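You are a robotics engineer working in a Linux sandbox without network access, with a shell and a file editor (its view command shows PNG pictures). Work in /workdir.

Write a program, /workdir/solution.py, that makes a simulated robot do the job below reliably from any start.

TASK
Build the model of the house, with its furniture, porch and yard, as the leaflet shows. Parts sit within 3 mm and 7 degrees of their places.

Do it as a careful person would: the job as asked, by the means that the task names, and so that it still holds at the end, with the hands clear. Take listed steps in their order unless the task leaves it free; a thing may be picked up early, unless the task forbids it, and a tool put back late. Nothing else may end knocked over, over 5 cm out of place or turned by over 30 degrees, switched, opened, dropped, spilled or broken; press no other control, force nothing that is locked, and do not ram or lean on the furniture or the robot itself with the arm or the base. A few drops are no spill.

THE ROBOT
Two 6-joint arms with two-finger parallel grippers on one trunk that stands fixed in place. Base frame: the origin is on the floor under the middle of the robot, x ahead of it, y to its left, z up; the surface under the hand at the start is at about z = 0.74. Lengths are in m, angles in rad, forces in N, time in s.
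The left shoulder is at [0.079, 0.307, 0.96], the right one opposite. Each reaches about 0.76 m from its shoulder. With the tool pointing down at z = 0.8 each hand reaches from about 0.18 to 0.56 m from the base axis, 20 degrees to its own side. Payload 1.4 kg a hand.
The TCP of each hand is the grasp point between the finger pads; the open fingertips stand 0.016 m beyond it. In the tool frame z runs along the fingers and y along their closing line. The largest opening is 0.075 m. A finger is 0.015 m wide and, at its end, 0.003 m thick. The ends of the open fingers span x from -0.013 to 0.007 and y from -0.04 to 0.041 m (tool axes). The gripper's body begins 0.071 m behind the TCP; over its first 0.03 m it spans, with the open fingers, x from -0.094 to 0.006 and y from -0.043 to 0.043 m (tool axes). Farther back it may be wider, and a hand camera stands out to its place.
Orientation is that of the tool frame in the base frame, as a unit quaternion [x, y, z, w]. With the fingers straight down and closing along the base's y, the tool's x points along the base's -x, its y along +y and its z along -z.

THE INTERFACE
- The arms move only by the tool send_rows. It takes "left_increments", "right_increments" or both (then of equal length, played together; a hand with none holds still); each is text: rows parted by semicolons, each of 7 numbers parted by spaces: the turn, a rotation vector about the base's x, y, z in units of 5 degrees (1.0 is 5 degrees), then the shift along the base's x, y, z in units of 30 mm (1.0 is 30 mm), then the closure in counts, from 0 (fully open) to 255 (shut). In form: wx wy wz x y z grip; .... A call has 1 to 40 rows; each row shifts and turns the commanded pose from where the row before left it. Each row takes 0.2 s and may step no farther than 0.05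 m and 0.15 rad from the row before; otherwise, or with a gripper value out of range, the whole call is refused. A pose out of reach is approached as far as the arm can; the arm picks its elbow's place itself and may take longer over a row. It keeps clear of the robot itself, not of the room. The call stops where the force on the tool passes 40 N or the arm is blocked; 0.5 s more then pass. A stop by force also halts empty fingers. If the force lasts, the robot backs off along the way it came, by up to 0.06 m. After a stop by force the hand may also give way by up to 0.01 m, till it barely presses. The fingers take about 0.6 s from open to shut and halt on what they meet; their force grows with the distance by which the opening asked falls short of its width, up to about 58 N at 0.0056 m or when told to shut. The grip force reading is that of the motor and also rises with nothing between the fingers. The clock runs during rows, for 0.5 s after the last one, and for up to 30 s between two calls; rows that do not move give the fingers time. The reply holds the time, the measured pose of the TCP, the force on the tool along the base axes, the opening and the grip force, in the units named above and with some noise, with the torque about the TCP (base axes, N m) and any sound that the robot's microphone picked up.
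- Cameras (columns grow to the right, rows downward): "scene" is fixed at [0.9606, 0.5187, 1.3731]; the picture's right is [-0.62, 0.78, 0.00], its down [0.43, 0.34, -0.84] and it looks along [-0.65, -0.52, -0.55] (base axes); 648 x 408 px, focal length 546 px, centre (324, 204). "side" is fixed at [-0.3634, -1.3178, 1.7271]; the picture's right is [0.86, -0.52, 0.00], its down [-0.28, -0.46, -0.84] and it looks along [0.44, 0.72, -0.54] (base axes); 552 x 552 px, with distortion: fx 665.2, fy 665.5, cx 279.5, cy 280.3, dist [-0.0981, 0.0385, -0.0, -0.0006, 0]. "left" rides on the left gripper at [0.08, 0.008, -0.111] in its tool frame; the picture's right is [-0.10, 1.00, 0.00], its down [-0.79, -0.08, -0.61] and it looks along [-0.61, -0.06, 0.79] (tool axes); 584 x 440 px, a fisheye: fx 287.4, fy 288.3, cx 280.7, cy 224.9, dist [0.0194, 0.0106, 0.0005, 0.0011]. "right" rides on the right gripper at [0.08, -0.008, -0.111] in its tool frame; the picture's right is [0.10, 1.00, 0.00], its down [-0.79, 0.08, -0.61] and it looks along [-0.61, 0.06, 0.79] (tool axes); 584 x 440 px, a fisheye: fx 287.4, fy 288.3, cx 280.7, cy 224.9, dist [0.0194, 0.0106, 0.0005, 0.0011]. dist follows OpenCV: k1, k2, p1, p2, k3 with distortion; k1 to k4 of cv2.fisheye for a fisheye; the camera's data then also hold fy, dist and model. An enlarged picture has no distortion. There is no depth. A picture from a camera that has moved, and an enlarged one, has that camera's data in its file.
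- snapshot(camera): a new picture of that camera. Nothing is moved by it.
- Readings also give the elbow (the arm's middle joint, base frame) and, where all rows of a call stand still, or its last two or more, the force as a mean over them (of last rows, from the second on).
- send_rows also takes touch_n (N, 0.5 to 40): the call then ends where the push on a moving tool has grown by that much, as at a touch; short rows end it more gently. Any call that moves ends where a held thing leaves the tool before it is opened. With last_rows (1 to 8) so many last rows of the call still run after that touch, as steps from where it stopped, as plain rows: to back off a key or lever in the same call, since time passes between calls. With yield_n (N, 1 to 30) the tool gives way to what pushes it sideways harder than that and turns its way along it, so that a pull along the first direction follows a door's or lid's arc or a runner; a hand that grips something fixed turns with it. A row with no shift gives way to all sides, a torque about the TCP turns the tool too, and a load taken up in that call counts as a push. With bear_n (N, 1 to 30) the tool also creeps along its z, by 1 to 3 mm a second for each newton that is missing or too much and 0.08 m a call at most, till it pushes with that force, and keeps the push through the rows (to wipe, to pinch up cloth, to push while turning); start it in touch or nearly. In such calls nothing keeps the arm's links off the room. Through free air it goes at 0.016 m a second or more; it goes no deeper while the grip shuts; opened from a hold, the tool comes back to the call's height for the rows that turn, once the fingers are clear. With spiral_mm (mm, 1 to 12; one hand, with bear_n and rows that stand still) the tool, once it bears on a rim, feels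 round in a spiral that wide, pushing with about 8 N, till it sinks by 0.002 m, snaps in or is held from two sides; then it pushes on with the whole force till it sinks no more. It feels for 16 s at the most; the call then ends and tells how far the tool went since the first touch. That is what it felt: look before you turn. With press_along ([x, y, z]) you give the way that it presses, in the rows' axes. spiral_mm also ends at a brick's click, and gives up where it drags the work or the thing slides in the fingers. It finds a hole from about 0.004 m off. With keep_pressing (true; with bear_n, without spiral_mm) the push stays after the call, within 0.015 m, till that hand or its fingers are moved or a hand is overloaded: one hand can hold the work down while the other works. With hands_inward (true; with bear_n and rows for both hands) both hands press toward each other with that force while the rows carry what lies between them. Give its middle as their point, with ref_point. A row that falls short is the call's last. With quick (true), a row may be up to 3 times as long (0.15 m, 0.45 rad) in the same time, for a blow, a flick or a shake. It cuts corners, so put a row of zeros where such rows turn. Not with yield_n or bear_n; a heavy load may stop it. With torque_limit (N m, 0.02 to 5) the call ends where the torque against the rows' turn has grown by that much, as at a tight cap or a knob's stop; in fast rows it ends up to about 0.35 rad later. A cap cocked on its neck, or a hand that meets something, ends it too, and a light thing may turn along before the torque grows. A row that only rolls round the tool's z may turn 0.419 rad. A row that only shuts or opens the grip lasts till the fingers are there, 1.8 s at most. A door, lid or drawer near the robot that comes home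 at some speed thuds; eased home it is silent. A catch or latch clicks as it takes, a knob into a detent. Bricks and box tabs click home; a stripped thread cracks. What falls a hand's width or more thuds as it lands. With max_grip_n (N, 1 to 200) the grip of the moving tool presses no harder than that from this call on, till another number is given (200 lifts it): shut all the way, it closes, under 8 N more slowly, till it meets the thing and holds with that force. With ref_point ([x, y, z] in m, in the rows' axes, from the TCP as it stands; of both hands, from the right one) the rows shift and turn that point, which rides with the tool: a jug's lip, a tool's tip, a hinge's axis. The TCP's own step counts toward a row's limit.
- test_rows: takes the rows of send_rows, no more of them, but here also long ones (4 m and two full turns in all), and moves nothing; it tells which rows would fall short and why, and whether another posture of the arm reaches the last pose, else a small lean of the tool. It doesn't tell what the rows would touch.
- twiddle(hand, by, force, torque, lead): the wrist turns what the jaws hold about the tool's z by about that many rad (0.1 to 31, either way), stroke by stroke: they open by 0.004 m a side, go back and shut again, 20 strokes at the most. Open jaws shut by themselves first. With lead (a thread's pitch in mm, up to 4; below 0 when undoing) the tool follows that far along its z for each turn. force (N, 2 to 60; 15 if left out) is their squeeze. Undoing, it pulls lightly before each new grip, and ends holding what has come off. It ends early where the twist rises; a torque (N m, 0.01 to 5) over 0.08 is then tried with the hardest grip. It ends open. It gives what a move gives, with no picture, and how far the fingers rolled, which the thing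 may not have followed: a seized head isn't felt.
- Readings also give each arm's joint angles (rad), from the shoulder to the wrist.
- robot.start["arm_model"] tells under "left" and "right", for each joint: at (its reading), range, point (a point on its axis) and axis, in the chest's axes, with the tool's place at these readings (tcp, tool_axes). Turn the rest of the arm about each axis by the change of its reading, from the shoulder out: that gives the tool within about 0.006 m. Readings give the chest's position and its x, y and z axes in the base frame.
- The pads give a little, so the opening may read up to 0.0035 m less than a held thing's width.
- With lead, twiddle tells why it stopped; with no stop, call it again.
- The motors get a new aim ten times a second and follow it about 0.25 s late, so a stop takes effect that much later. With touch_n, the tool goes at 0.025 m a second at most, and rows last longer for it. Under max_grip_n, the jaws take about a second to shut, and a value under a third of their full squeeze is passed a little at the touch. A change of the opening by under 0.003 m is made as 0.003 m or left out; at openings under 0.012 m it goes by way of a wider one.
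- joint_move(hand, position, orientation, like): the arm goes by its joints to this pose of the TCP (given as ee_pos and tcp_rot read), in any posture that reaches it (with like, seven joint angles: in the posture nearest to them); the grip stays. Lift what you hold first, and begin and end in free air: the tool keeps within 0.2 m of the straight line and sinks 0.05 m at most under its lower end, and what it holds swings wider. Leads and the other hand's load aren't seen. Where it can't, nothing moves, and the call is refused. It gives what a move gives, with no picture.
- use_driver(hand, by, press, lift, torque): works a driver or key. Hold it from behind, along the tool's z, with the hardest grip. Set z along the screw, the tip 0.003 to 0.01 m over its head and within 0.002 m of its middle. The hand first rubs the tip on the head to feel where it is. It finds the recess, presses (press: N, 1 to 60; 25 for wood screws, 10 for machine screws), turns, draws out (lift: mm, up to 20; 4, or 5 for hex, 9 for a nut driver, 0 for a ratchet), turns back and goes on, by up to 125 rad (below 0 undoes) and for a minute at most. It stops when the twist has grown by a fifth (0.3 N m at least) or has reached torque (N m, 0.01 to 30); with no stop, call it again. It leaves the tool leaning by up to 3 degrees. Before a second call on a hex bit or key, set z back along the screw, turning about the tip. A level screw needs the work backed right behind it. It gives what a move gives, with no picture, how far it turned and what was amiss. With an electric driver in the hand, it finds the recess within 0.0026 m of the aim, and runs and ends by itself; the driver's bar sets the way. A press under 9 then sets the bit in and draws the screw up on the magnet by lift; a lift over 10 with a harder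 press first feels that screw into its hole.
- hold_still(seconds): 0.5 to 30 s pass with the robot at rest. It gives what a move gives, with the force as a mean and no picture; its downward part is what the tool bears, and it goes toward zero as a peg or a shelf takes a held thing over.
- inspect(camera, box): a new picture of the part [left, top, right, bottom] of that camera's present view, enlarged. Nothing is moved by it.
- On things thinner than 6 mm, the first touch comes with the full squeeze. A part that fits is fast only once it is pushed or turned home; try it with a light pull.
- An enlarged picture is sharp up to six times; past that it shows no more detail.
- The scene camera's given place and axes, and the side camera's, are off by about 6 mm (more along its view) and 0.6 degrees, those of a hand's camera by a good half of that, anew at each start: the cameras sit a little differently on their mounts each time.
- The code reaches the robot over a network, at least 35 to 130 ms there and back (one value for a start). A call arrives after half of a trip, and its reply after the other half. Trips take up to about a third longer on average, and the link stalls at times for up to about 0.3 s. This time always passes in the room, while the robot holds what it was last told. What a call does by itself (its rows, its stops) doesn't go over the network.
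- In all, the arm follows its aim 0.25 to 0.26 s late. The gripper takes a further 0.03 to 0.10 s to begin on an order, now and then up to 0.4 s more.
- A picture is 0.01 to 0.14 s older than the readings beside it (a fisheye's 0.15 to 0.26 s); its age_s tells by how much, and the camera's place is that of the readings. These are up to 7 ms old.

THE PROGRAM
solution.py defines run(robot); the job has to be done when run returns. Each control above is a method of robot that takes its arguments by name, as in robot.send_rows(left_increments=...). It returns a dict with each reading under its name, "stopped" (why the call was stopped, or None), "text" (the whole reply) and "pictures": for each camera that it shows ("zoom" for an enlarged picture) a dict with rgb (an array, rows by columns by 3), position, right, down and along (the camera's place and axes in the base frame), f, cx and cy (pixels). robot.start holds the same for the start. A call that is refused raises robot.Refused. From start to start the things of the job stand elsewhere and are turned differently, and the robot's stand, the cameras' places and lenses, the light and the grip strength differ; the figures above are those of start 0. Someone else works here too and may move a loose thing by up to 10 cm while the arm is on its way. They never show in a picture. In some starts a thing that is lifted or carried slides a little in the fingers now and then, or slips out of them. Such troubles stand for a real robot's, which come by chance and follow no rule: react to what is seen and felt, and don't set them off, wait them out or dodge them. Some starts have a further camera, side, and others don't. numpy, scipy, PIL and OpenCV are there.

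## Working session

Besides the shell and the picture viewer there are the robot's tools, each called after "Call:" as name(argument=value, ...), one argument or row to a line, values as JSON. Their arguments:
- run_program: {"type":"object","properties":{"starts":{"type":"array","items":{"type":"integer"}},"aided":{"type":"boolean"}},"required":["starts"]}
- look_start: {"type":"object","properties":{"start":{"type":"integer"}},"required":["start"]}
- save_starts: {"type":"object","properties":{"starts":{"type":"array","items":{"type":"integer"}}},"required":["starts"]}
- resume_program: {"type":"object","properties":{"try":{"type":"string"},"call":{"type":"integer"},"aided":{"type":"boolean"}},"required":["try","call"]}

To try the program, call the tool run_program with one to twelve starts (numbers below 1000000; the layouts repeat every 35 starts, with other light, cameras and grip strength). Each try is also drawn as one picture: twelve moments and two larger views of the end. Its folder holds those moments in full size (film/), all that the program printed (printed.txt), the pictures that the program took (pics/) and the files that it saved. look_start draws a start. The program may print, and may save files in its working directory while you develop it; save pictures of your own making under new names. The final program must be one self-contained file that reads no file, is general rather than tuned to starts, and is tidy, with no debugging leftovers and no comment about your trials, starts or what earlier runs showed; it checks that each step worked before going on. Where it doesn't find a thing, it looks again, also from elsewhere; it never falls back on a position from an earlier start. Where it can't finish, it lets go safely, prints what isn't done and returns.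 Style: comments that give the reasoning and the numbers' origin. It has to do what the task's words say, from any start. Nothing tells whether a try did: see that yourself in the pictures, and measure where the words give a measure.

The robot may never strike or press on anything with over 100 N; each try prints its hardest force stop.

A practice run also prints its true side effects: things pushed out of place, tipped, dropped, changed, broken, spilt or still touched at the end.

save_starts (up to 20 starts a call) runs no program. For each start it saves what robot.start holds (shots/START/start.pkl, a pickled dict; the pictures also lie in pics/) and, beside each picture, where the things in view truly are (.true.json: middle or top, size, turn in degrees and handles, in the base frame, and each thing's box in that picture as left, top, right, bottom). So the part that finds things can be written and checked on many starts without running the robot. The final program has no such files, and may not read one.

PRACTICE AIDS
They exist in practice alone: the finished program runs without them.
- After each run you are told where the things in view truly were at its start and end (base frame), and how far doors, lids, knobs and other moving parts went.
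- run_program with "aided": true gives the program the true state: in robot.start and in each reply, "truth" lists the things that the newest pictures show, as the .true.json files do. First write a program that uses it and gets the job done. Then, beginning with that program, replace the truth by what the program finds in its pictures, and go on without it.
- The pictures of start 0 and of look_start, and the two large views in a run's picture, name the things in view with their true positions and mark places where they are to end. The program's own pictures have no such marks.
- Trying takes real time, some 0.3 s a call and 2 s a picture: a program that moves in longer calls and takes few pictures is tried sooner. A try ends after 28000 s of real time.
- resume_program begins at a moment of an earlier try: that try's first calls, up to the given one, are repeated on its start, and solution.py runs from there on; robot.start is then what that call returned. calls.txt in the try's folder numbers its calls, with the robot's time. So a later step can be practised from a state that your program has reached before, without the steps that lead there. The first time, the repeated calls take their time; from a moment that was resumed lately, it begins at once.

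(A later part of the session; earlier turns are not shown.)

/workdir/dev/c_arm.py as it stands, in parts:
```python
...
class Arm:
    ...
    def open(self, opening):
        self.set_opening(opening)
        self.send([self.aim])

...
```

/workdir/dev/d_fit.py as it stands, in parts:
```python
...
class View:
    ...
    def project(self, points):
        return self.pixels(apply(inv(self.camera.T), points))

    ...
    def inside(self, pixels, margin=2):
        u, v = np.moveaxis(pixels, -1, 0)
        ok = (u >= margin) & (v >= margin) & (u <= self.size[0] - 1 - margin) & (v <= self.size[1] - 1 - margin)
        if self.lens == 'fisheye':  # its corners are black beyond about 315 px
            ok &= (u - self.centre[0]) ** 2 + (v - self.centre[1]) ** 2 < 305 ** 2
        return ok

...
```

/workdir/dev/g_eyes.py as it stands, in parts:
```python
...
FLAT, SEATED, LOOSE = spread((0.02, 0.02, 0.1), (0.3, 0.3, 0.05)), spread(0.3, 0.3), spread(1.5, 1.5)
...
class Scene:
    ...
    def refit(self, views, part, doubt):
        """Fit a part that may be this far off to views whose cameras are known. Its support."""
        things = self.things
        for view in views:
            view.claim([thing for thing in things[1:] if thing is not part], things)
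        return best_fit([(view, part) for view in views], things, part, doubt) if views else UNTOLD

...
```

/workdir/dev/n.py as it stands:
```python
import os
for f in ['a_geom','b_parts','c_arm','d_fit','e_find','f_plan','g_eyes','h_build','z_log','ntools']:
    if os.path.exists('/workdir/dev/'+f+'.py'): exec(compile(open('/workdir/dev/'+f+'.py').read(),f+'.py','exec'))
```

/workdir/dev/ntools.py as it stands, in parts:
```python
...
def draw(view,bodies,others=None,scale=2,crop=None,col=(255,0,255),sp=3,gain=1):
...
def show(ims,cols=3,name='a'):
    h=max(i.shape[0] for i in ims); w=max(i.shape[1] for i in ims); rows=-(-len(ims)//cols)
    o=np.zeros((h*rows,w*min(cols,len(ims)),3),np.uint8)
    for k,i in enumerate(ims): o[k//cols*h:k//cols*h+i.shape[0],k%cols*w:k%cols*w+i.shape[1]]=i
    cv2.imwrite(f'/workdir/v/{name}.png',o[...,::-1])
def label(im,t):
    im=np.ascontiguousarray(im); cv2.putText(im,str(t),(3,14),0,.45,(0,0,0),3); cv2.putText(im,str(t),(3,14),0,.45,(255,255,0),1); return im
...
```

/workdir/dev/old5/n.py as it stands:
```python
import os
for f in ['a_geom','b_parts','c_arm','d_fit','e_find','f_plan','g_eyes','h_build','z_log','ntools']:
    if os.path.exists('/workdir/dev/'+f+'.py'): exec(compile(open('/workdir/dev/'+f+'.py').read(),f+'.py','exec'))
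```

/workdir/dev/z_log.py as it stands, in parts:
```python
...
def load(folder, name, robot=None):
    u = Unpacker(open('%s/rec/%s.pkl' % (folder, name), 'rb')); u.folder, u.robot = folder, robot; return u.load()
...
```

```bash
cd /workdir/dev; cat b_parts.py; cat d_fit.py
```

```text
# ----------------------------------------------------------------------------------------------
# The kit. All sizes were measured in enlarged pictures. A part's origin lies in the plane on
# which it comes to sit; its peg is below that. The front of the house is toward -y.
# ----------------------------------------------------------------------------------------------

PEG = 7.5         # mm; every peg, tab and plinth is about this long
MAT = 9           # mm; the mat's thickness
LAWN = 22         # mm; the base's thickness
TABLE_TOP = 0.74  # from the task's text; the arms are calibrated to the kit, so it needn't be exact


def peg(x, y, colour='tan', top=0, depth=PEG):
    """Pegs and holes both have 1 mm chamfers, so a peg finds its hole from 2 mm off."""
    return Solid(rectangle(x, y, top) + rectangle(x, y, 1 - depth) + rectangle(x - 2, y - 2, -depth), colour)


def storey_lines(z, y):
    """A storey's beige floor and the rims of its four wall slots."""
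    return [line for s in (-1, 1) for size, centre in (((116.6, 8.5), (0, y + 52 * s)), ((8.5, 63), (72 * s, y)))
            for line in outline(rectangle(*size, z, centre))]


def base_shape():
    lines = storey_lines(0, 28)
    for x, y, centre in ((154.4, 114.4, (0, 28)), (46.6, 20.6, (-28, 40)), (24.6, 46.6, (32, 28)),
                         (12.5, 12.5, (-19, -52)), (12.5, 12.5, (19, -52)), (14.3, 7.3, (88, -70))):
        lines += outline(rectangle(x, y, 0, centre))
    for centre in ((-101, -66), (108, 62)):
        lines += outline(circle(10, 0, centre, 8))
    for s in (-1, 1):
        lines += outline([(32.1 * s, -29, 0), (32.1 * s, -68.2, 0), (11 * s, -68.2, 0), (11 * s, -100, 0)], Z, False)
    return Shape([box(260, 200, (-LAWN, 0), 'green')], lines,
                 [((-131, -101, -23), (131, 101, -1), None), ((-77, -29, -1), (77, 85, 1), 'beige'),
                  ((-32, -100, -1), (32, -29, 1), None)])


def wall_shape(long, colour, windows, door):
    """windows are the panes' (middle, width, sill), each in a frame of 2 mm; door is the width of a doorway."""
    openings = [(x - w / 2 - rim, x + w / 2 + rim, sill - rim, 49.7 + rim) for x, w, sill in windows for rim in (0, 1.9)]
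    openings += [(-door / 2, door / 2, 2, 48)] * (door > 0)
    lines = [line for a, b, low, high in openings for s in (-1, 1)
             for line in outline([(a, 3 * s, low), (b, 3 * s, low), (b, 3 * s, high), (a, 3 * s, high)], Y * s)]
    patches = [((a - 1, -4, low - 1), (b + 1, 4, high + 1), None) for a, b, low, high in openings]
    return Shape([box(150 if long else 96, 6, (0, 62), colour), peg(114 if long else 60, 6)], lines, patches)


def roof_shape():
    slabs = [Solid([(x, s * y, z) for x in (-86.2, 86.2) for y, z in ((0, 41.1), (1.6, 43.6), (64.3, 0.3), (65.9, 2.8))], 'slate')
             for s in (-1, 1)]
    return Shape(slabs + [Solid(rectangle(154.4, 128.6, 0) + [(-77.2, 0, 41), (77.2, 0, 41)], 'blue'),
                          box(23.8, 23.8, (25, 72.2), 'chimney'),
                          Solid(rectangle(136, 96, 0) + rectangle(131, 91, -PEG), 'tan')],
                 outline(circle(11.8, 72.2, n=8)))


def tray_shape():
    """The mat with the two wall racks and the strip for the small parts, which are fixed on it."""
    holders = [box((x - a / 2, x + a / 2), (y - b / 2, y + b / 2), (0, 12), 'tan')
               for x, y, a, b in ((-62.5, 250, 165, 140), (110, 252.5, 84, 165), (10, -390, 300, 31))]
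    return Shape([box((-175, 185), 900, (-MAT, 0), 'grey')] + holders)


class Kind:
    """A sort of part.

    turns: how many ways round it fits its seat. depth: how far (mm) it sinks into it.
    holds: (point to pinch, closing axis, width, cost); a hold nearer the middle costs less.
    """
    PINCH = 9 * MM  # the fingers pinch this far beyond the TCP

    def __init__(self, name, shape, turns, holds, depth=PEG, stands=True):
        self.name, self.shape, self.holds, self.depth, self.stands = name, shape, holds, depth * MM, stands
        self.turns = at(yaw=np.arange(turns) * 360 / turns)
        self.drop = (3.5 if stands else 1.5) * MM  # from how far above its seat it falls into it safely

    def grasps(self):
        """The tool's poses in the part's frame that keep the hand clear of it; their widths and costs."""
        poses, widths, costs = [], [], []
        for point, axis, width, cost in self.holds:
            for closing in (axis, -axis):
                along = -Z if abs(axis[2]) < 0.5 else Y
                R = np.c_[np.cross(closing, along), closing, along] @ about(1, np.arange(0, 360, 10) * DEG)
                tools = pose(R, np.multiply(point, MM) - self.PINCH * R[:, :, 2])
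                body = [Body(self.shape, np.eye(4))]
                wide = gaps(apply(tools, hand_points(width * MM + 12 * MM)), HAND_RADII, body).min(1)
                shut = gaps(apply(tools, hand_points(width * MM + 2 * MM)), 0, body).min(1)
                tools = tools[(wide > 0) & (shut > 0)]
                poses, widths, costs = poses + list(tools), widths + [width * MM] * len(tools), costs + [cost] * len(tools)
        return np.array(poses), np.array(widths), np.array(costs)

    def rests(self):
        """The ways it can stand or lie on a level top, the upright one first."""
        hull = ConvexHull(self.shape.corners)
        centre = np.average([s.corners.mean(0) for s in self.shape.solids], 0,
                            [ConvexHull(s.corners).volume for s in self.shape.solids])
        normals = [-Z]
        for plane in hull.equations:
            foot = centre - plane[:3] * (plane[:3] @ centre + plane[3] + 0.02 * MM)
            balanced = (hull.equations[:, :3] @ foot + hull.equations[:, 3]).max() < 0
            if balanced and all(angle(self.turns[:, :3, :3] @ plane[:3], n).min() > 12 * DEG for n in normals):
                normals.append(plane[:3])
        rotations = [Rotation.align_vectors([-Z], [n])[0].as_matrix() for n in normals]
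        return [pose(R, -(R @ self.shape.middle) * (1, 1, 0) - Z * (self.shape.corners @ R[2]).min()) for R in rotations]


def wall_kind(name, long, colour, windows, door=0):
    end = 75 if long else 48
    holds = [((x, 0, 46), Y, 6, x / 50) for x in np.arange(0, end - 15, 14 if long else 13)] + [((0, 0, 54), Y, 6, 1)]
    # For a wall that lies flat: across its height, at an end where there is no tab.
    holds += [((end - 9, y, 31), Z, 62, 3) for y in (-2.5, 2.5)]
    return Kind(name, wall_shape(long, colour, windows, door), 2, holds, stands=False)


SOFA = Kind('sofa', Shape([peg(44, 18, 'sofa'), box(49.6, 24, (0, 10.7), 'sofa'), box(49.6, (5, 12), (10.7, 21.5), 'sofa'),
                           box((-24.8, -19.8), (-12, 5), (10.7, 15.6), 'sofa'), box((19.8, 24.8), (-12, 5), (10.7, 15.6), 'sofa')]),
            1, [((0, 0, 9), Y, 24, 0.3), ((0, 1, 9.5), X, 49.6, 0), ((0, 7, 12), X, 49.6, 1), ((0, -5, 6), X, 49.6, 1)])
TABLE = Kind('table', Shape([peg(22, 44), box(24, 46, (0, 2), 'rug'), box(25.6, 49.4, (13, 21.7), 'brown'),
                             box(18, (-18, -14), (2, 13), 'brown'), box(18, (14, 18), (2, 13), 'brown')]),
             2, [((0, 0, 18), X, 25.6, 0), ((0, 0, 18), Y, 49.4, 0.3), ((6, 0, 17), Y, 49.4, 1)])
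BED = Kind('bed', Shape([peg(24, 42), box(27.6, (-23.8, 21), (0, 11.6), 'yellow'), box(27.6, (21, 24.5), (0, 21.3), 'brown'),
                         box(18, (10, 19), (11.6, 15), 'white')]),
           1, [((0, 0, 9), X, 27.6, 0), ((0, 0.3, 9), Y, 48.3, 0.3), ((-7, 0.3, 7), Y, 48.3, 1), ((7, 0.3, 7), Y, 48.3, 1)])
DOOR_WALL = wall_kind('doorway wall', True, 'brick', ((-48, 22, 20), (48, 22, 20)), 20)
LONG_BRICK = wall_kind('long brick wall', True, 'brick', ((-52, 16, 20), (0, 40, 3.7), (52, 16, 20)))
SHORT_BRICK = wall_kind('short brick wall', False, 'brick', ((-22, 18, 20), (22, 18, 20)))
LONG_BLUE = wall_kind('long blue wall', True, 'blue', ((-48, 18, 20), (0, 18, 20), (48, 18, 20)))
SHORT_BLUE = wall_kind('short blue wall', False, 'blue', ((0, 24, 20),))
COLUMN = Kind('column', Shape([Solid(rectangle(8, 8, 56) + rectangle(10, 10, 55) + rectangle(10, 10, -7) + rectangle(8, 8, -8), 'white')]),
              4, [((0, 0, 36), X, 10, 0), ((0, 0, 46), X, 10, 0.3), ((0, 0, 4), X, 10, 2)], 8, False)
PORCH = Kind('porch roof', Shape([box(58, 30, (0, 13), 'white'), Solid(rectangle(58, 30, 13) + [(0, -15, 25), (0, 15, 25)], 'grey')],
                                 [line for x in (-19, 19) for line in outline(rectangle(13, 13, 0, (x, 0)), -Z)]),
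             2, [((0, 0, 11), Y, 30, 0), ((0, 0, 9.5), X, 58, 0.7), ((0, 7, 7), X, 58, 1.5)], 7)
SIGN = Kind('sign', Shape([peg(12, 5, 'white', 16, 8), box(36, 5.4, (16, 40), 'red')]),
            2, [((0, 0, 28), Y, 5.4, 0), ((0, 0, 30), X, 36, 1), ((0, 1.5, 28), X, 36, 2), ((0, 0, 0), X, 12, 2)], 8, False)
TREE = Kind('tree', Shape([lathe(((6, -8), (8, -7), (8, 12)), 'trunk', n=12),
                           lathe(((14, 12), (26, 16), (25, 36), (18, 50), (4, 58)), 'leaf')]),
            16, [((0, 0, 28), X, 25.5, 0), ((0, 0, 1), X, 8, 2)], 8, False)
POT = Kind('chimney pot', Shape([lathe(((8, -6.5), (10, -5.5), (10, 0)), 'orange', n=12), lathe(((14.7, 0), (14.9, 20)), 'orange')]),
           16, [((0, 0, 11), X, 14.8, 0)], 6.5, False)
FLOOR = Kind('upper floor', Shape([box(158, 118, (0, 11), 'white'), box(21.8, 31.8, (11, 60.8), 'white'),
                                   Solid(rectangle(136, 96, 0) + rectangle(131, 91, -PEG), 'tan')],
                                  storey_lines(11, 0) + outline(rectangle(136, 96, 11)) + outline(rectangle(26.5, 44.4, 11, (42, 0))),
                                  [((-68, -48, 10), (68, 48, 12), 'beige'), ((28, -23, 10), (56, 23, 12), None)]),
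             1, [((0, 0, 42), X, 21.8, 0), ((0, 0, 42), Y, 31.6, 0)])
ROOF = Kind('roof', roof_shape(), 2, [((0, 0, 59), X, 24, 0), ((0, 0, 59), Y, 24, 0)])
BASE = Kind('lawn base', base_shape(), 1, [])
TRAY = Kind('mat', tray_shape(), 1, [])

# The leaflet's steps: the part, what it is put on, and where on that. A long wall's -y points out of the house.
STEPS = ((SOFA, BASE, at(-28, 40)), (TABLE, BASE, at(32, 28)),
         (DOOR_WALL, BASE, at(0, -24)), (LONG_BRICK, BASE, at(0, 80, 0, 180)),
         (SHORT_BRICK, BASE, at(72, 28, 0, 90)), (SHORT_BRICK, BASE, at(-72, 28, 0, -90)),
         (COLUMN, BASE, at(-19, -52)), (COLUMN, BASE, at(19, -52)), (PORCH, BASE, at(0, -52, 49.6)),
         (SIGN, BASE, at(88, -70)), (TREE, BASE, at(-101, -66)), (TREE, BASE, at(108, 62)),
         (FLOOR, BASE, at(0, 28, 62)), (BED, FLOOR, at(42, 0, 11)),
         (LONG_BLUE, FLOOR, at(0, -52, 11)), (LONG_BLUE, FLOOR, at(0, 52, 11, 180)),
         (SHORT_BLUE, FLOOR, at(72, 0, 11, 90)), (SHORT_BLUE, FLOOR, at(-72, 0, 11, -90)),
         (ROOF, FLOOR, at(0, 0, 73)), (POT, ROOF, at(0, 0, 72.2)))

# A short wall goes down between the long ones before its tab comes to the slot. It has only 1 mm
# of room at each end there, so the long ones are set toward the outer sides of their slots.
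GATES = dict.fromkeys((SHORT_BRICK, SHORT_BLUE), (62 * MM, PEG * MM))
BIAS = dict.fromkeys((DOOR_WALL, LONG_BRICK, LONG_BLUE), at(y=-0.6))

# The holders on the mat: the kinds that fit each, and where they stand in it.
SLOTS = ([((DOOR_WALL, LONG_BRICK, LONG_BLUE), at(x, 250, 12, 90)) for x in (-130, -85, -40, 5)]
         + [((SHORT_BRICK, SHORT_BLUE), at(110, y, 12)) for y in (185, 230, 275, 320)]
         + [((kind,), at(x, -390, 12, 90)) for kind, x in
            ((SIGN, -125.5), (COLUMN, -70), (TREE, -15), (POT, 35), (TREE, 85), (COLUMN, 140))])

# Before its walls are told apart, the mat is fitted with a plain wall in each rack's slot.
LOADED_TRAY = Shape(TRAY.shape.solids + [Solid(apply(T, kinds[0].shape.solids[0].corners) / MM) for kinds, T in SLOTS[:8]])

# The leaflet is an A3 sheet with five panels in each of three rows; it leans back beyond the mat's far edge.
SHEET = Shape([box((0, 1), 420, (0, 297), 'white')],
              [line for y in np.linspace(-200, 200, 6) for line in outline([(0, y, 8), (0, y, 269)], -X, False)]
              + [line for z in np.linspace(8, 269, 4) for line in outline([(0, -200, z), (0, 200, z)], -X, False)])
SHEET_LEAN = pose(about(1, 30 * DEG))


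def leaflet_shape(spare):
    """The sheet and its stand, with this much room to spare at each end."""
    return Shape([Solid([(x, y, z) for y in (-210 - spare, 210 + spare) for x, z in ((-12, 0), (145, 272), (250, 272), (250, 0))])])


# ----------------------------------------------------------------------------------------------
# Measuring: the edges of known shapes are fitted to the pictures. Cameras and things are
# adjusted together, so what counts (a part against its hole) doesn't rest on the arm's readings.
# ----------------------------------------------------------------------------------------------

# A body's support, the share of its edges that are found, is about 0.7 where it is and 0.25 where it isn't.
PLAIN, SHOWN, UNTOLD, GONE = 0.62, 0.47, 0.42, 0.31


def direction(steps):
    """Which of eight directions these steps in a picture have."""
    return np.round(np.arctan2(steps[..., 1], steps[..., 0]) * 8 / np.pi).astype(int) % 8


class View:
    """A picture, the Body that stands for its camera (x right, y down, z along), and what blocks it."""

    def __init__(self, picture, camera, blockers=()):
        self.camera, self.blockers = camera, list(blockers)
        self.rgb = np.asarray(picture['rgb'])
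        self.size = np.array(self.rgb.shape[1::-1])
        self.f = np.array([picture['f'], picture.get('fy', picture['f'])], float)
        self.centre = np.array([picture['cx'], picture['cy']], float) - 0.5
        self.lens, self.dist = picture.get('model'), picture.get('dist')
        self.claim([], [])

    def image(self):
        return cv2.GaussianBlur(self.rgb.astype(np.float32), (0, 0), 0.8)

    @property
    def eye(self):
        return self.camera.T[:3, 3]

    def pixels(self, rays):
        """Directions in the camera's axes to pixels."""
        x, y, z = np.moveaxis(rays, -1, 0)
        if self.lens == 'fisheye':
            r = np.sqrt(x * x + y * y) + 1e-12
            a = np.arctan2(r, z)
            gain = a / r * np.polyval([*self.dist[::-1], 1], a * a)
            x, y = x * gain, y * gain
        else:
            x, y = x / np.maximum(z, 1e-6), y / np.maximum(z, 1e-6)
            if self.lens:
                k1, k2, p1, p2, k3 = self.dist
                r2 = np.minimum(x * x + y * y, 1.0)
                gain = 1 + r2 * (k1 + r2 * (k2 + r2 * k3))
                x, y = x * gain + 2 * p1 * x * y + p2 * (r2 + 2 * x * x), y * gain + p1 * (r2 + 2 * y * y) + 2 * p2 * x * y
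        return np.stack([x * self.f[0] + self.centre[0], y * self.f[1] + self.centre[1]], -1)

    def project(self, points):
        return self.pixels(apply(inv(self.camera.T), points))

    def rays(self, pixels):
        """Pixels to unit directions in the base frame."""
        xy = (pixels - self.centre) / self.f
        if self.lens == 'fisheye':
            a = r = length(xy)[..., None] + 1e-12
            for _ in range(5):
                a = r / np.polyval([*self.dist[::-1], 1], a * a)
            local = np.concatenate([xy / r * np.sin(a), np.cos(a)], -1)
        else:
            local = np.concatenate([xy, np.ones_like(xy[..., :1])], -1)
            for _ in range(4 if self.lens else 0):
                local[..., :2] += (pixels - self.pixels(local)) / self.f
        return unit(local) @ self.camera.T[:3, :3].T

    def inside(self, pixels, margin=2):
        u, v = np.moveaxis(pixels, -1, 0)
        ok = (u >= margin) & (v >= margin) & (u <= self.size[0] - 1 - margin) & (v <= self.size[1] - 1 - margin)
        if self.lens == 'fisheye':  # its corners are black beyond about 315 px
            ok &= (u - self.centre[0]) ** 2 + (v - self.centre[1]) ** 2 < 305 ** 2
        return ok

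    def frame(self, points, border):
        """The square to enlarge so as to show these points, or None if the whole picture does as well."""
        pixels = self.project(points)
        low, high = pixels.min(0), pixels.max(0)
        side = max((high - low).max() + 2 * border * self.f[0] / length(points - self.eye).mean(), self.size[0] / 6)
        corner = np.clip((low + high - side) / 2, 0, self.size - side)
        return [int(v) for v in (*corner, *(corner + side))] if side < 0.7 * self.size[1] else None

    def sample(self, pixels):
        flat = pixels.reshape(len(pixels), -1, 2).astype(np.float32)
        colours = cv2.remap(self.image, flat, None, cv2.INTER_LINEAR, borderMode=cv2.BORDER_REPLICATE)
        return colours.reshape(*pixels.shape[:-1], 3)

    def depth(self, rays, others):
        """How far these rays get before they meet the other bodies or the robot."""
        return cast([*others, *self.blockers], self.eye, rays)

    def shows(self, points, others):
        ok = self.inside(self.project(points))
        sight = points[ok] - self.eye
        ok[ok] = self.depth(unit(sight), others) > length(sight) - 0.3 * MM
        return ok

    def edges_of(self, body, others, spacing=6):
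        """The edge points of a body that this view should show, every so many pixels, and the steps between them."""
        eye = apply(inv(body.T), self.eye)
        pixel = max(length(eye - body.shape.middle), 0.08) / self.f[0]
        spacing = max(spacing * pixel, 0.5 * MM, body.shape.radius / 60)
        points, along = body.shape.seen_edges(eye, spacing)
        ok = self.shows(apply(body.T, points), [other for other in others if other is not body])
        return points[ok], along[ok] * spacing

    def claim(self, bodies, others, anew=True):
        """Mark the edges of these bodies with their directions: they are no sign of any other body."""
        if anew:
            self.claimers, self.claims = [], np.zeros(self.size[::-1], np.uint8)
        for body in bodies:
            self.claimers.append(body)
            points, steps = self.edges_of(body, others)
            ends = self.project(apply(body.T, np.stack([points - 0.7 * steps, points + 0.7 * steps], 1)))
            width = int(max(4, 1.1 * MM * self.f[0] / length(body.middle - self.eye)))
            directions = direction(ends[:, 1] - ends[:, 0])
            for k in np.unique(directions):
                cv2.polylines(self.claims, list(np.int32(16 * ends[directions == k])), False, int(k) + 1, width, shift=4)

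    def claimed(self, pixels, directions):
        u, v = np.moveaxis((pixels + 0.5).clip(0, self.size - 1).astype(int), -1, 0)
        marks = self.claims[v, u]
        return (marks > 0) & ((marks - directions) % 8 <= 2)


class Matches:
    """For each visible edge point of a body, the strongest steps of colour within reach across it."""

    def __init__(self, view, body, others, reach, spacing=6):
        self.view, self.body = view, body
        self.points, along = view.edges_of(body, others, spacing)
        self.count = len(self.points)
        if not self.count:
            return
        T = inv(view.camera.T) @ body.T
        sight = apply(T, self.points)
        ray = unit(sight)
        self.across = unit(np.cross(ray, along @ T[:3, :3].T))
        # Pixels per radian across the edge, so that all below is in pixels for any lens.
        place = view.pixels(ray)
        tangent = unit(view.pixels(ray + 1e-4 * np.cross(self.across, ray)) - place)
        normal = np.c_[-tangent[:, 1], tangent[:, 0]]
        self.scale = ((view.pixels(ray + 1e-4 * self.across) - place) * normal).sum(1) / 1e-4
        self.density = np.abs(self.scale) / length(sight)  # pixels per metre
        span, side = (int(np.clip(np.ceil(size * np.median(self.density)), *limits)) for size, limits in ((reach, (3, 60)), (MM, (2, 9))))
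        grid = (place[:, None, None] + np.arange(-span - side, span + side + 1)[:, None, None] * normal[:, None, None]
                + np.array([-2, 0, 2])[:, None] * tangent[:, None, None])
        profile = view.sample(grid).mean(2)

        def steps(over, shift=0):
            before, here, after = (profile[:, side + shift + k:][:, :2 * span + 1] for k in (-over, 0, over))
            # Steps in dark places count for more, as they do for the eye.
            return length(after - before) / np.sqrt((here.mean(2) + 40) / 160)

        left, mid, right = (steps(1, shift) / 2 for shift in (-1, 0, 1))
        # The mortar lines make steps too, but a millimetre off them both sides are alike.
        peak = np.where((mid > left) & (mid >= right), np.minimum(mid, steps(side) / 4), 0)
        if body not in view.claimers:
            claimed = view.claimed(grid[:, side:-side, 1], direction(tangent)[:, None])
            peak[claimed] = 0
            self.count -= claimed[:, span].sum()
        best = np.argsort(-peak, axis=1)[:, :4 + span // 12]
        left, mid, right, peak = (np.take_along_axis(v, best, 1) for v in (left, mid, right, peak))
        self.offsets = best - span + 0.5 * (left - right) / np.minimum(left - 2 * mid + right, -1e-6)
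        self.strength = peak ** 2 / (peak ** 2 + 8.0 ** 2) * (peak / (peak.max(1, keepdims=True) + 1e-6)) ** 0.7

    def terms(self, blur):
        """Each point's distance from its likely step, in blurs; its weight; its place; the distance's gradient."""
        camera = self.view.camera.T
        world = apply(self.body.T, self.points)
        sight = world - camera[..., None, :3, 3]
        blur = np.maximum(blur * self.density, 1.0)
        normal = self.across @ camera[..., :3, :3].swapaxes(-1, -2) * (self.scale / length(sight) / blur)[..., None]
        gap = (sight * normal).sum(-1)[..., None] - self.offsets / blur[:, None]
        share = self.strength * np.exp(-0.5 * gap ** 2)
        total = share.sum(-1)
        return (share * gap).sum(-1) / (total + 1e-9), total / (total + 0.2), world, normal

    def support(self):
        """How many of the edge points have a clear step right on them."""
        return min(self.terms(0.4 * MM)[1].sum(), self.count) if self.count else 0.0


def adjust(matches, priors, blurs):
    """Gauss-Newton over the bodies in priors, {body: (pose, covariance)} in their parents' frames.

    Returns their new covariances.
    """
    slot = {body: slice(6 * i, 6 * i + 6) for i, body in enumerate(priors)}
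    for blur in blurs:
        H, g = np.zeros((6 * len(slot),) * 2), np.zeros(6 * len(slot))
        for body, (T, covariance) in priors.items():
            H[slot[body], slot[body]] = np.linalg.inv(covariance)
            g[slot[body]] = np.linalg.solve(covariance, difference(body.local, T))
        frames = {body: (body.T[:3, 3], body.parent.T[:3, :3] if body.parent else np.eye(3)) for body in slot}
        for m in matches:
            residual, weight, world, normal = m.terms(blur)
            # A point is good to half a blur. Neighbours share their errors, so no more than 60 count.
            w = 2 * np.sqrt(weight * min(1, 60 / m.count))
            J = np.zeros((len(world), len(g)))
            for sign, moved in ((1, m.body), (-1, m.view.camera)):
                for body in frames.keys() & moved.lineage():
                    origin, axes = frames[body]
                    J[:, slot[body]] += np.c_[np.cross(world - origin, normal) @ axes, normal @ axes] * (sign * w[:, None])
            H += J.T @ J
            g += J.T @ (residual * w)
        step = -np.linalg.solve(H, g)
        for body in slot:
            body.local = nudged(body.local, step[slot[body]])
    covariance = np.linalg.inv(H)
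    return {body: covariance[slot[body], slot[body]] for body in slot}


def fit(pairs, others, priors, reach):
    """Fit each (view, body), searching ever nearer. Returns the last matches and the covariances."""
    for reach in np.geomspace(reach, 1.2 * MM, max(2, int(np.log2(reach / (0.6 * MM)) + 0.7))):
        matches = [m for m in (Matches(view, body, others, reach) for view, body in pairs) if m.count > 3]
        pairs = [(m.view, m.body) for m in matches]
        covariances = adjust(matches, priors, np.geomspace(reach / 2, reach / 5, 4))
    return matches, covariances


def support(matches, body=None):
    """The share of the edge points (of this body) that were found. A mere handful leaves it untold."""
    own = [m for m in matches if body in (None, m.body)]
    return (sum(m.support() for m in own) + 20 * UNTOLD) / (sum(m.count for m in own) + 20)


def distinct(shape, poses, apart, count):
    """The first so many poses that differ from all before them by more than apart."""
    corners = apply(poses, np.array([shape.low, shape.high, (shape.low[0], shape.high[1], shape.low[2])]))
    kept, free = [], np.ones(len(poses), bool)
    while free.any() and len(kept) < count:
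        kept.append(free.argmax())
        free &= length(corners - corners[kept[-1]]).max(1) > apart
    return poses[kept]


def best_fit(pairs, others, body, covariance):
    """Fit a body that may be off by this much, or, if it doesn't show plainly there, by more. Its support.

    Parallel edges leave false fits beside the true one, so the fits start from the likeliest of many poses.
    """
    shape, T, results = body.shape, body.local, []
    for doubt in (covariance, 6 * covariance):
        body.local, poses = T, scattered(T, doubt, 1000)
        reach = max(5 * MM, np.percentile(length(apply(poses, shape.corners) - apply(T, shape.corners)).max(1), 80))
        matches = [m for m in (Matches(view, seen, others, reach, 14) for view, seen in pairs) if m.count > 3]
        for blur, count in ((reach / 6, 50), (reach / 10, 5)):
            body.local = poses
            votes = sum((m.terms(blur)[1].sum(-1) for m in matches), np.zeros(len(poses)))
            best = distinct(shape, poses[np.argsort(-votes)], 2 * MM, count)
            poses = np.concatenate([scattered(start, doubt / 12, 14) for start in best])
        for body.local, reach in ((T, 1.2 * MM), *((start, 2.5 * MM) for start in (T, *best))):
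            shown = support(fit(pairs, others, {body: (T, doubt)}, reach)[0])
            # Of two fits that show about equally well, the nearer one is the likelier.
            off = difference(body.local, T)
            results.append((shown - 0.02 * np.sqrt(off @ np.linalg.solve(covariance, off)), shown, body.local))
        _, shown, body.local = max(results, key=lambda result: result[0])
        if shown > PLAIN:
            break
    return shown
```

```bash
cd /workdir/dev; cat > a9.py <<'E'
exec(open('n.py').read())
ims=[]
for spec in sys.argv[2:]:
    R,n=spec.split(':'); F=glob.glob('/workdir/runs/%s'%R)[0]; sc,a=load(F,'m%03d'%int(n)); part=next(p for p in sc.parts if p.kind.name.startswith(sys.argv[1]))
    for v in a[0]:
        p=v.project(part.corners); c=(p.min(0)+p.max(0))/2; h=(p.max(0)-p.min(0)).max()*.7; s=300/(2*h); crop=[c[0]-h,c[1]-h,c[0]+h,c[1]+h]
        if not v.inside(c[None])[0] or h<10: continue
        if os.environ.get('FIT'): sc.refit([v],part,LOOSE)
        ims.append(label(draw(v,[],sc.things,scale=s,crop=crop,gain=1.4,sp=8),spec[4:]))
        ims.append(label(draw(v,[part],sc.things,scale=s,crop=crop,gain=1.4,sp=8),spec[4:]))
show(ims,4)
E
export OMP_NUM_THREADS=1; ./lg 025_start20 30 145 | cut -c1-200 | head -80
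```

```text
  m10 c31 p[16] ok 0.0s lawn_base 0.69/353 | cam[0 0.2 -0.1 1.5 1.1 1.6]
   travel right 1 3.0s [-0.1 -0.1 -0.6 -1.4 -1.1 0.7]
  fingers right [0.6] [-0.3 -0.3 -0.4 -0.9 -3.5 6 ]
   travel left 2 3.9s [0 0.4 0 1.1 0.6 0.3]
  m11 c39 p[19] ok 0.0s lawn_base 0.73/325 | cam[0 -0.1 0.1 0 -0.4 -0.8]
  tray (335.6 -48.7 749.6 yaw -0.2 lean 0.0)
   travel right 1 2.2s [0.3 0.3 -0.2 -1.4 0.4 -1.3]
  m12 c41 p[20] ok 0.1s lawn_base 0.75/182 | cam[0.3 0.2 0 0.8 -0.8 -1 ]
   travel right 1 1.3s [0.2 0.4 -0.1 -1.4 -0.5 -0.5]
  m13 c43 p[21] ok 0.1s lawn_base 0.75/232 | cam[0.1 0.2 0.2 0.8 0.6 -1.6]
   travel right 1 2.3s [-0.3 0.1 0.3 1.3 0 0 ]
  m14 c45 p[22] ok 0.1s lawn_base 0.42/0 | cam[-0.3 0 0 0.3 -0.1 0.1]
   travel right 2 2.7s [0.1 0.1 0.1 -0.5 0 -0.7]
  m15 c48 p[23] ok 0.1s lawn_base 0.64/43 | cam[0 0.1 0 0.1 0 -0.2]
   travel right 1 1.4s [0 -0.4 -0.1 0.5 -0.3 1.6]
  m16 c50 p[24] ok 0.0s lawn_base 0.42/0 | cam[0.1 -0.1 0 -0.1 -0.3 0.6]
   travel left 1 1.4s [-0.3 -0.4 -0.1 0.1 0.6 -1.5]
  m17 c52 p[25] ok 0.2s lawn_base 0.73/204 | cam[-0.6 -0.2 0 1.1 -0.5 -1.3]
   travel left 1 2.1s [0.2 0.4 -0.1 -2.2 -0.5 0.3]
  m18 c54 p[26] ok 0.1s lawn_base 0.70/217 | cam[-0.3 0.2 0 0.7 0.1 -1.6]
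   travel left 2 2.4s [-0.2 0.1 0 0.6 -0.4 0.6]
  m19 c57 p[27] ok 0.0s lawn_base 0.68/125 | cam[-0.1 0.1 -0.3 0.2 2.4 -1.5]
   travel left 1 1.8s [-0.2 -0.4 0.2 1 0.6 0.4]
  m20 c59 p[28] ok 0.0s lawn_base 0.42/0 | cam[0.1 0.1 0 -0.2 -0.6 -0.9]
   travel left 1 2.0s [0.3 0 0.1 1.1 -0.7 0.2]
  m21 c61 p[29] ok 0.0s lawn_base 0.64/62 | cam[0.2 0.1 0 0.3 -0.2 0.3]
  leaflet (221.5 26.1 -9.7 yaw -3.1 lean 0.1) found
 find_missing 1 roof upper_flo porch_roo tree table bed sofa chimney_p
  find roof 1 700 0.50 (425.2 -304.1 756.0 yaw 89.9 lean 0.2) 8.3s
  find upper floor 1 700 0.69 (239.5 -298.3 756.1 yaw -90.2 lean 0.3) 9.0s
  find porch roof 1 700 0.51 (347.3 439.1 740.4 yaw 53.2 lean 1.9) 6.3s
  find tree 1 700 0.57 (320.1 -412.0 756.9 yaw 17.7 lean 0.4) 4.9s
  find table 1 700 0.29 (222.7 337.2 756.7 yaw 89.1 lean 0.3) 5.4s
  find bed 1 700 0.17 (478.5 437.6 744.4 yaw 149.3 lean 11.0) 4.7s
  find sofa 1 700 0.31 (475.8 437.6 742.3 yaw -130.0 lean 15.8) 5.6s
  find chimney pot 1 700 0.49 (335.5 -356.1 755.6 yaw -38.4 lean 1.3) 3.8s
 confirm sofa (475.8 437.6 742.3 yaw -130.0 lean 15.8)
   travel left 1 7.4s [0.1 0.2 -0.2 -1 -0.5 0 ]
  m22 c63 p[30] ok 0.2s lawn_base 0.42/0 | cam[-0.1 0 0.1 -0.1 -0.5 0.4]
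   travel left 1 2.0s [-0.6 0 0 0.3 -0.2 0.1]
   locate 0.24 -> 0.59 [0 0 0 0 0 0]
  m23 c65 p[31] ok 0.6s lawn_base 0.42/0 | cam[0.1 0.1 0 -0.3 0.5 -0.3]
  near sofa 0.37 (476.1 434.7 751.4 yaw 61.3 lean 2.0) [20.2 -14.4 -166.5 0.3 -2.9 9.1] 1.1s
  there
 confirm table (222.7 337.2 756.7 yaw 89.1 lean 0.3)
   travel right 1 2.1s [0 -0.2 -0.1 0.8 -0.2 1.1]
  m24 c67 p[32] ok 0.3s lawn_base 0.42/0 | cam[-0.1 0.1 -0.1 -1 1.7 -1 ]
   travel left 3 5.0s [0.3 0.1 0.1 -1.5 1 -1.8]
  m25 c71 p[33] ok 0.1s lawn_base 0.42/0 | cam[0.2 -0.1 0 -0.8 -0.6 0.4]
  near table 0.48 (222.2 337.1 757.4 yaw 89.6 lean 0.2) [0 -0.2 0.5 -0.5 -0.1 0.7] 0.3s
  there
  find bed 1 2800 0.40 (489.5 301.3 757.5 yaw -94.7 lean 2.3) 2.2s
 still missing
STEP c71 t200
 confirm roof (425.2 -304.1 756.0 yaw 89.9 lean 0.2)
   travel right 1 2.3s [-0.4 0 0.3 -0.9 -1.1 -0.2]
  m26 c73 p[34] ok 0.1s lawn_base 0.70/71 | cam[0.1 0 0 0.5 0.3 0.1]
   travel right 1 2.1s [0.2 0.2 -0.2 -0.2 -0.3 -1.6]
  m27 c75 p[35] ok 0.1s lawn_base 0.60/19 | cam[-0.1 -0.5 0 -0.2 0 0.1]
  near roof 0.56 (424.6 -304.6 755.5 yaw 89.6 lean 0.8) [-0.2 0.9 -0.3 -0.6 -0.5 -0.5] 0.3s
  there
STEP c75 t207
 confirm upper_flo (239.5 -298.3 756.1 yaw -90.2 lean 0.3)
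   travel left 2 3.4s [-0.1 -0.1 0 -2.4 -1 3.8]
  m28 c78 p[36] ok 0.1s lawn_base 0.67/60 | cam[-0.2 -0.1 0 1.4 0.4 0.4]
   travel right 3 5.5s [0.1 -0.1 -0.2 0.5 0.8 -0.4]
  m29 c82 p[37] ok 0.2s lawn_base 0.70/79 | cam[-0.3 0.1 0 1.1 -0.4 0.5]
  near upper floor 0.57 (239.2 -298.3 756.4 yaw -90.4 lean 0.2) [-0.4 0 -0.1 -0.3 -0.1 0.2] 0.6s
  there
STEP c82 t218
 confirm porch_roo (347.3 439.1 740.4 yaw 53.2 lean 1.9)
   travel left 1 1.8s [0.1 0.2 0.2 0.2 0.9 -0.8]
   locate 0.23 -> 0.44 [0 0 0 0 0 0]
  m30 c84 p[38] ok 0.3s lawn_base 0.42/0 | cam[-0.2 0 0 0.1 -0.8 0.3]
   travel left 3 3.3s [-0.2 -0.1 0 0.5 -0.4 0.2]
   locate 0.41 -> 0.57 [0 0 0 0 0 0]
  m31 c88 p[39] ok 0.4s lawn_base 0.42/0 | cam[-0.1 0 0 -0.2 -0.4 -0.3]
  near porch roof 0.68 (347.8 437.7 740.6 yaw 51.5 lean 0.8) [-1.4 -1.4 -1.7 0.5 -1.4 0.1] 0.3s
  there
STEP c88 t226
```

```bash
cd /workdir/dev; export OMP_NUM_THREADS=1; ./lg 025_start20 88 150 'sofa|STEP|TROUBLE|Trouble|take|put|grasp' | cut -c1-190 | head -60; python3 a9.py sofa 025_start20:22 025_start20:23 025_start20:36 025_start20:38 025_start20:41 025_start20:44 025_start4:36 025_start4:39
```

```text
STEP c88 t226
STEP c92 t233
STEP c96 t241
STEP c102 t250
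 TAKE c102 left sofa (476.1 434.7 751.4 yaw 61.3 lean 2.0) width 24.0 lean 2 [0 0 9]
  m38 c104 p[46] FAILED 1.9s sofa 0.33/141 | cam[0 0.1 0 0.1 0.4 -0.5] sofa[0.2 -0.4 -1.2 0.3 0.1 0.2]
TROUBLE c104 step 1 the sofa does not show before the left hand
STEP c104 t255
 confirm sofa (476.1 434.7 751.4 yaw 61.3 lean 2.0)
  near sofa 0.29 (476.1 430.3 747.2 yaw 50.3 lean 33.9) [20.4 28.5 -11.5 0.1 -4.4 -4.3] 0.5s
STEP c108 t262
 TAKE c108 left sofa (476.1 430.3 747.2 yaw 50.3 lean 33.9) width 49.6 lean 4 [0 7 12]
  m41 c111 p[49] FAILED 0.4s sofa 0.42/135 | cam[0 0.1 0 -0.1 0.1 -0.7] sofa[-0.2 -0.5 -0.6 4.2 2.5 -0.2]
TROUBLE c111 step 1 the sofa does not show before the left hand
STEP c111 t267
 confirm sofa (476.1 430.3 747.2 yaw 50.3 lean 33.9)
  near sofa 0.30 (475.5 434.7 741.8 yaw -129.9 lean 15.8) [62.8 -32.9 161.4 -0.6 4.4 -5.4] 0.5s
STEP c115 t274
 TAKE c115 left sofa (475.5 434.7 741.8 yaw -129.9 lean 15.8) width 49.6 lean 10 [0 7 12]
  m44 c117 p[52] FAILED 0.6s sofa 0.36/193 | cam[-0.1 0 -0.1 0 0.5 -1.5] sofa[0.1 0 -5.4 -1.7 -0.9 0.7]
TROUBLE c117 step 1 the sofa does not show before the left hand
STEP c117 t279
 confirm sofa (475.5 434.7 741.8 yaw -129.9 lean 15.8)
  near sofa 0.34 (472.2 438.3 746.6 yaw 58.4 lean 45.6) [-70.9 40 -145.4 -3.3 3.6 4.8] 0.5s
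STEP c121 t285
 TAKE c121 left sofa (472.2 438.3 746.6 yaw 58.4 lean 45.6) width 49.6 lean 5 [0 1 10]
  m47 c124 p[55] ok 0.5s sofa 0.49/148 | cam[0 -0.1 0 -0.1 -0.2 0.3] sofa[0.8 1.1 -7.2 2.7 1 0 ]
STEP c130 t294
 PUT c130 left sofa SPOT (280.5 -101.8 778.5 yaw -16.1 lean 0.0) lean 50
  m48 c138 p[56, 57] ok 0.8s lawn_base 0.76/463 sofa 0.50/495 | cam[-0.1 0.2 0 0.6 -0.7 -0.7] cam[0 -0.1 0.1 -0.3 0.2 -0.3] sofa[1.6 23.8 0.4 4.3 -0.2 -5.3]
TROUBLE c138 step 1 the sofa sits askew in the fingers
STEP c138 t316
TROUBLE c138 step 1 no grasp brings the sofa to its place
STEP c138 t323
TROUBLE c138 step 1 no grasp brings the sofa to its place
STEP c138 t329
TROUBLE c138 step 1 no grasp brings the sofa to its place
STEP c138 t335
TROUBLE c138 step 1 no grasp brings the sofa to its place
STEP c138 t341
TROUBLE c138 step 1 no grasp brings the sofa to its place
STEP c138 t347
TROUBLE c138 step 1 no grasp brings the sofa to its place
STEP c138 t354
TROUBLE c138 step 1 no grasp brings the sofa to its place
STEP c138 t361
TROUBLE c138 step 1 no grasp brings the sofa to its place
STEP c138 t372
TROUBLE c138 step 1 no grasp brings the sofa to its place
STEP c138 t383
TROUBLE c138 step 1 no grasp brings the sofa to its place
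STEP c138 t394
TROUBLE c138 step 1 no grasp brings the sofa to its place
STEP c138 t402
TROUBLE c138 step 1 no grasp brings the sofa to its place
STEP c138 t410
TROUBLE c138 step 1 no grasp brings the sofa to its place
Not in place: sofa, table, doorway wall, long brick wall, short brick wall, short brick wall, column, column, porch roof, sign, tree, tree, upper floor, bed, long blue wall, long blue wall, 
```

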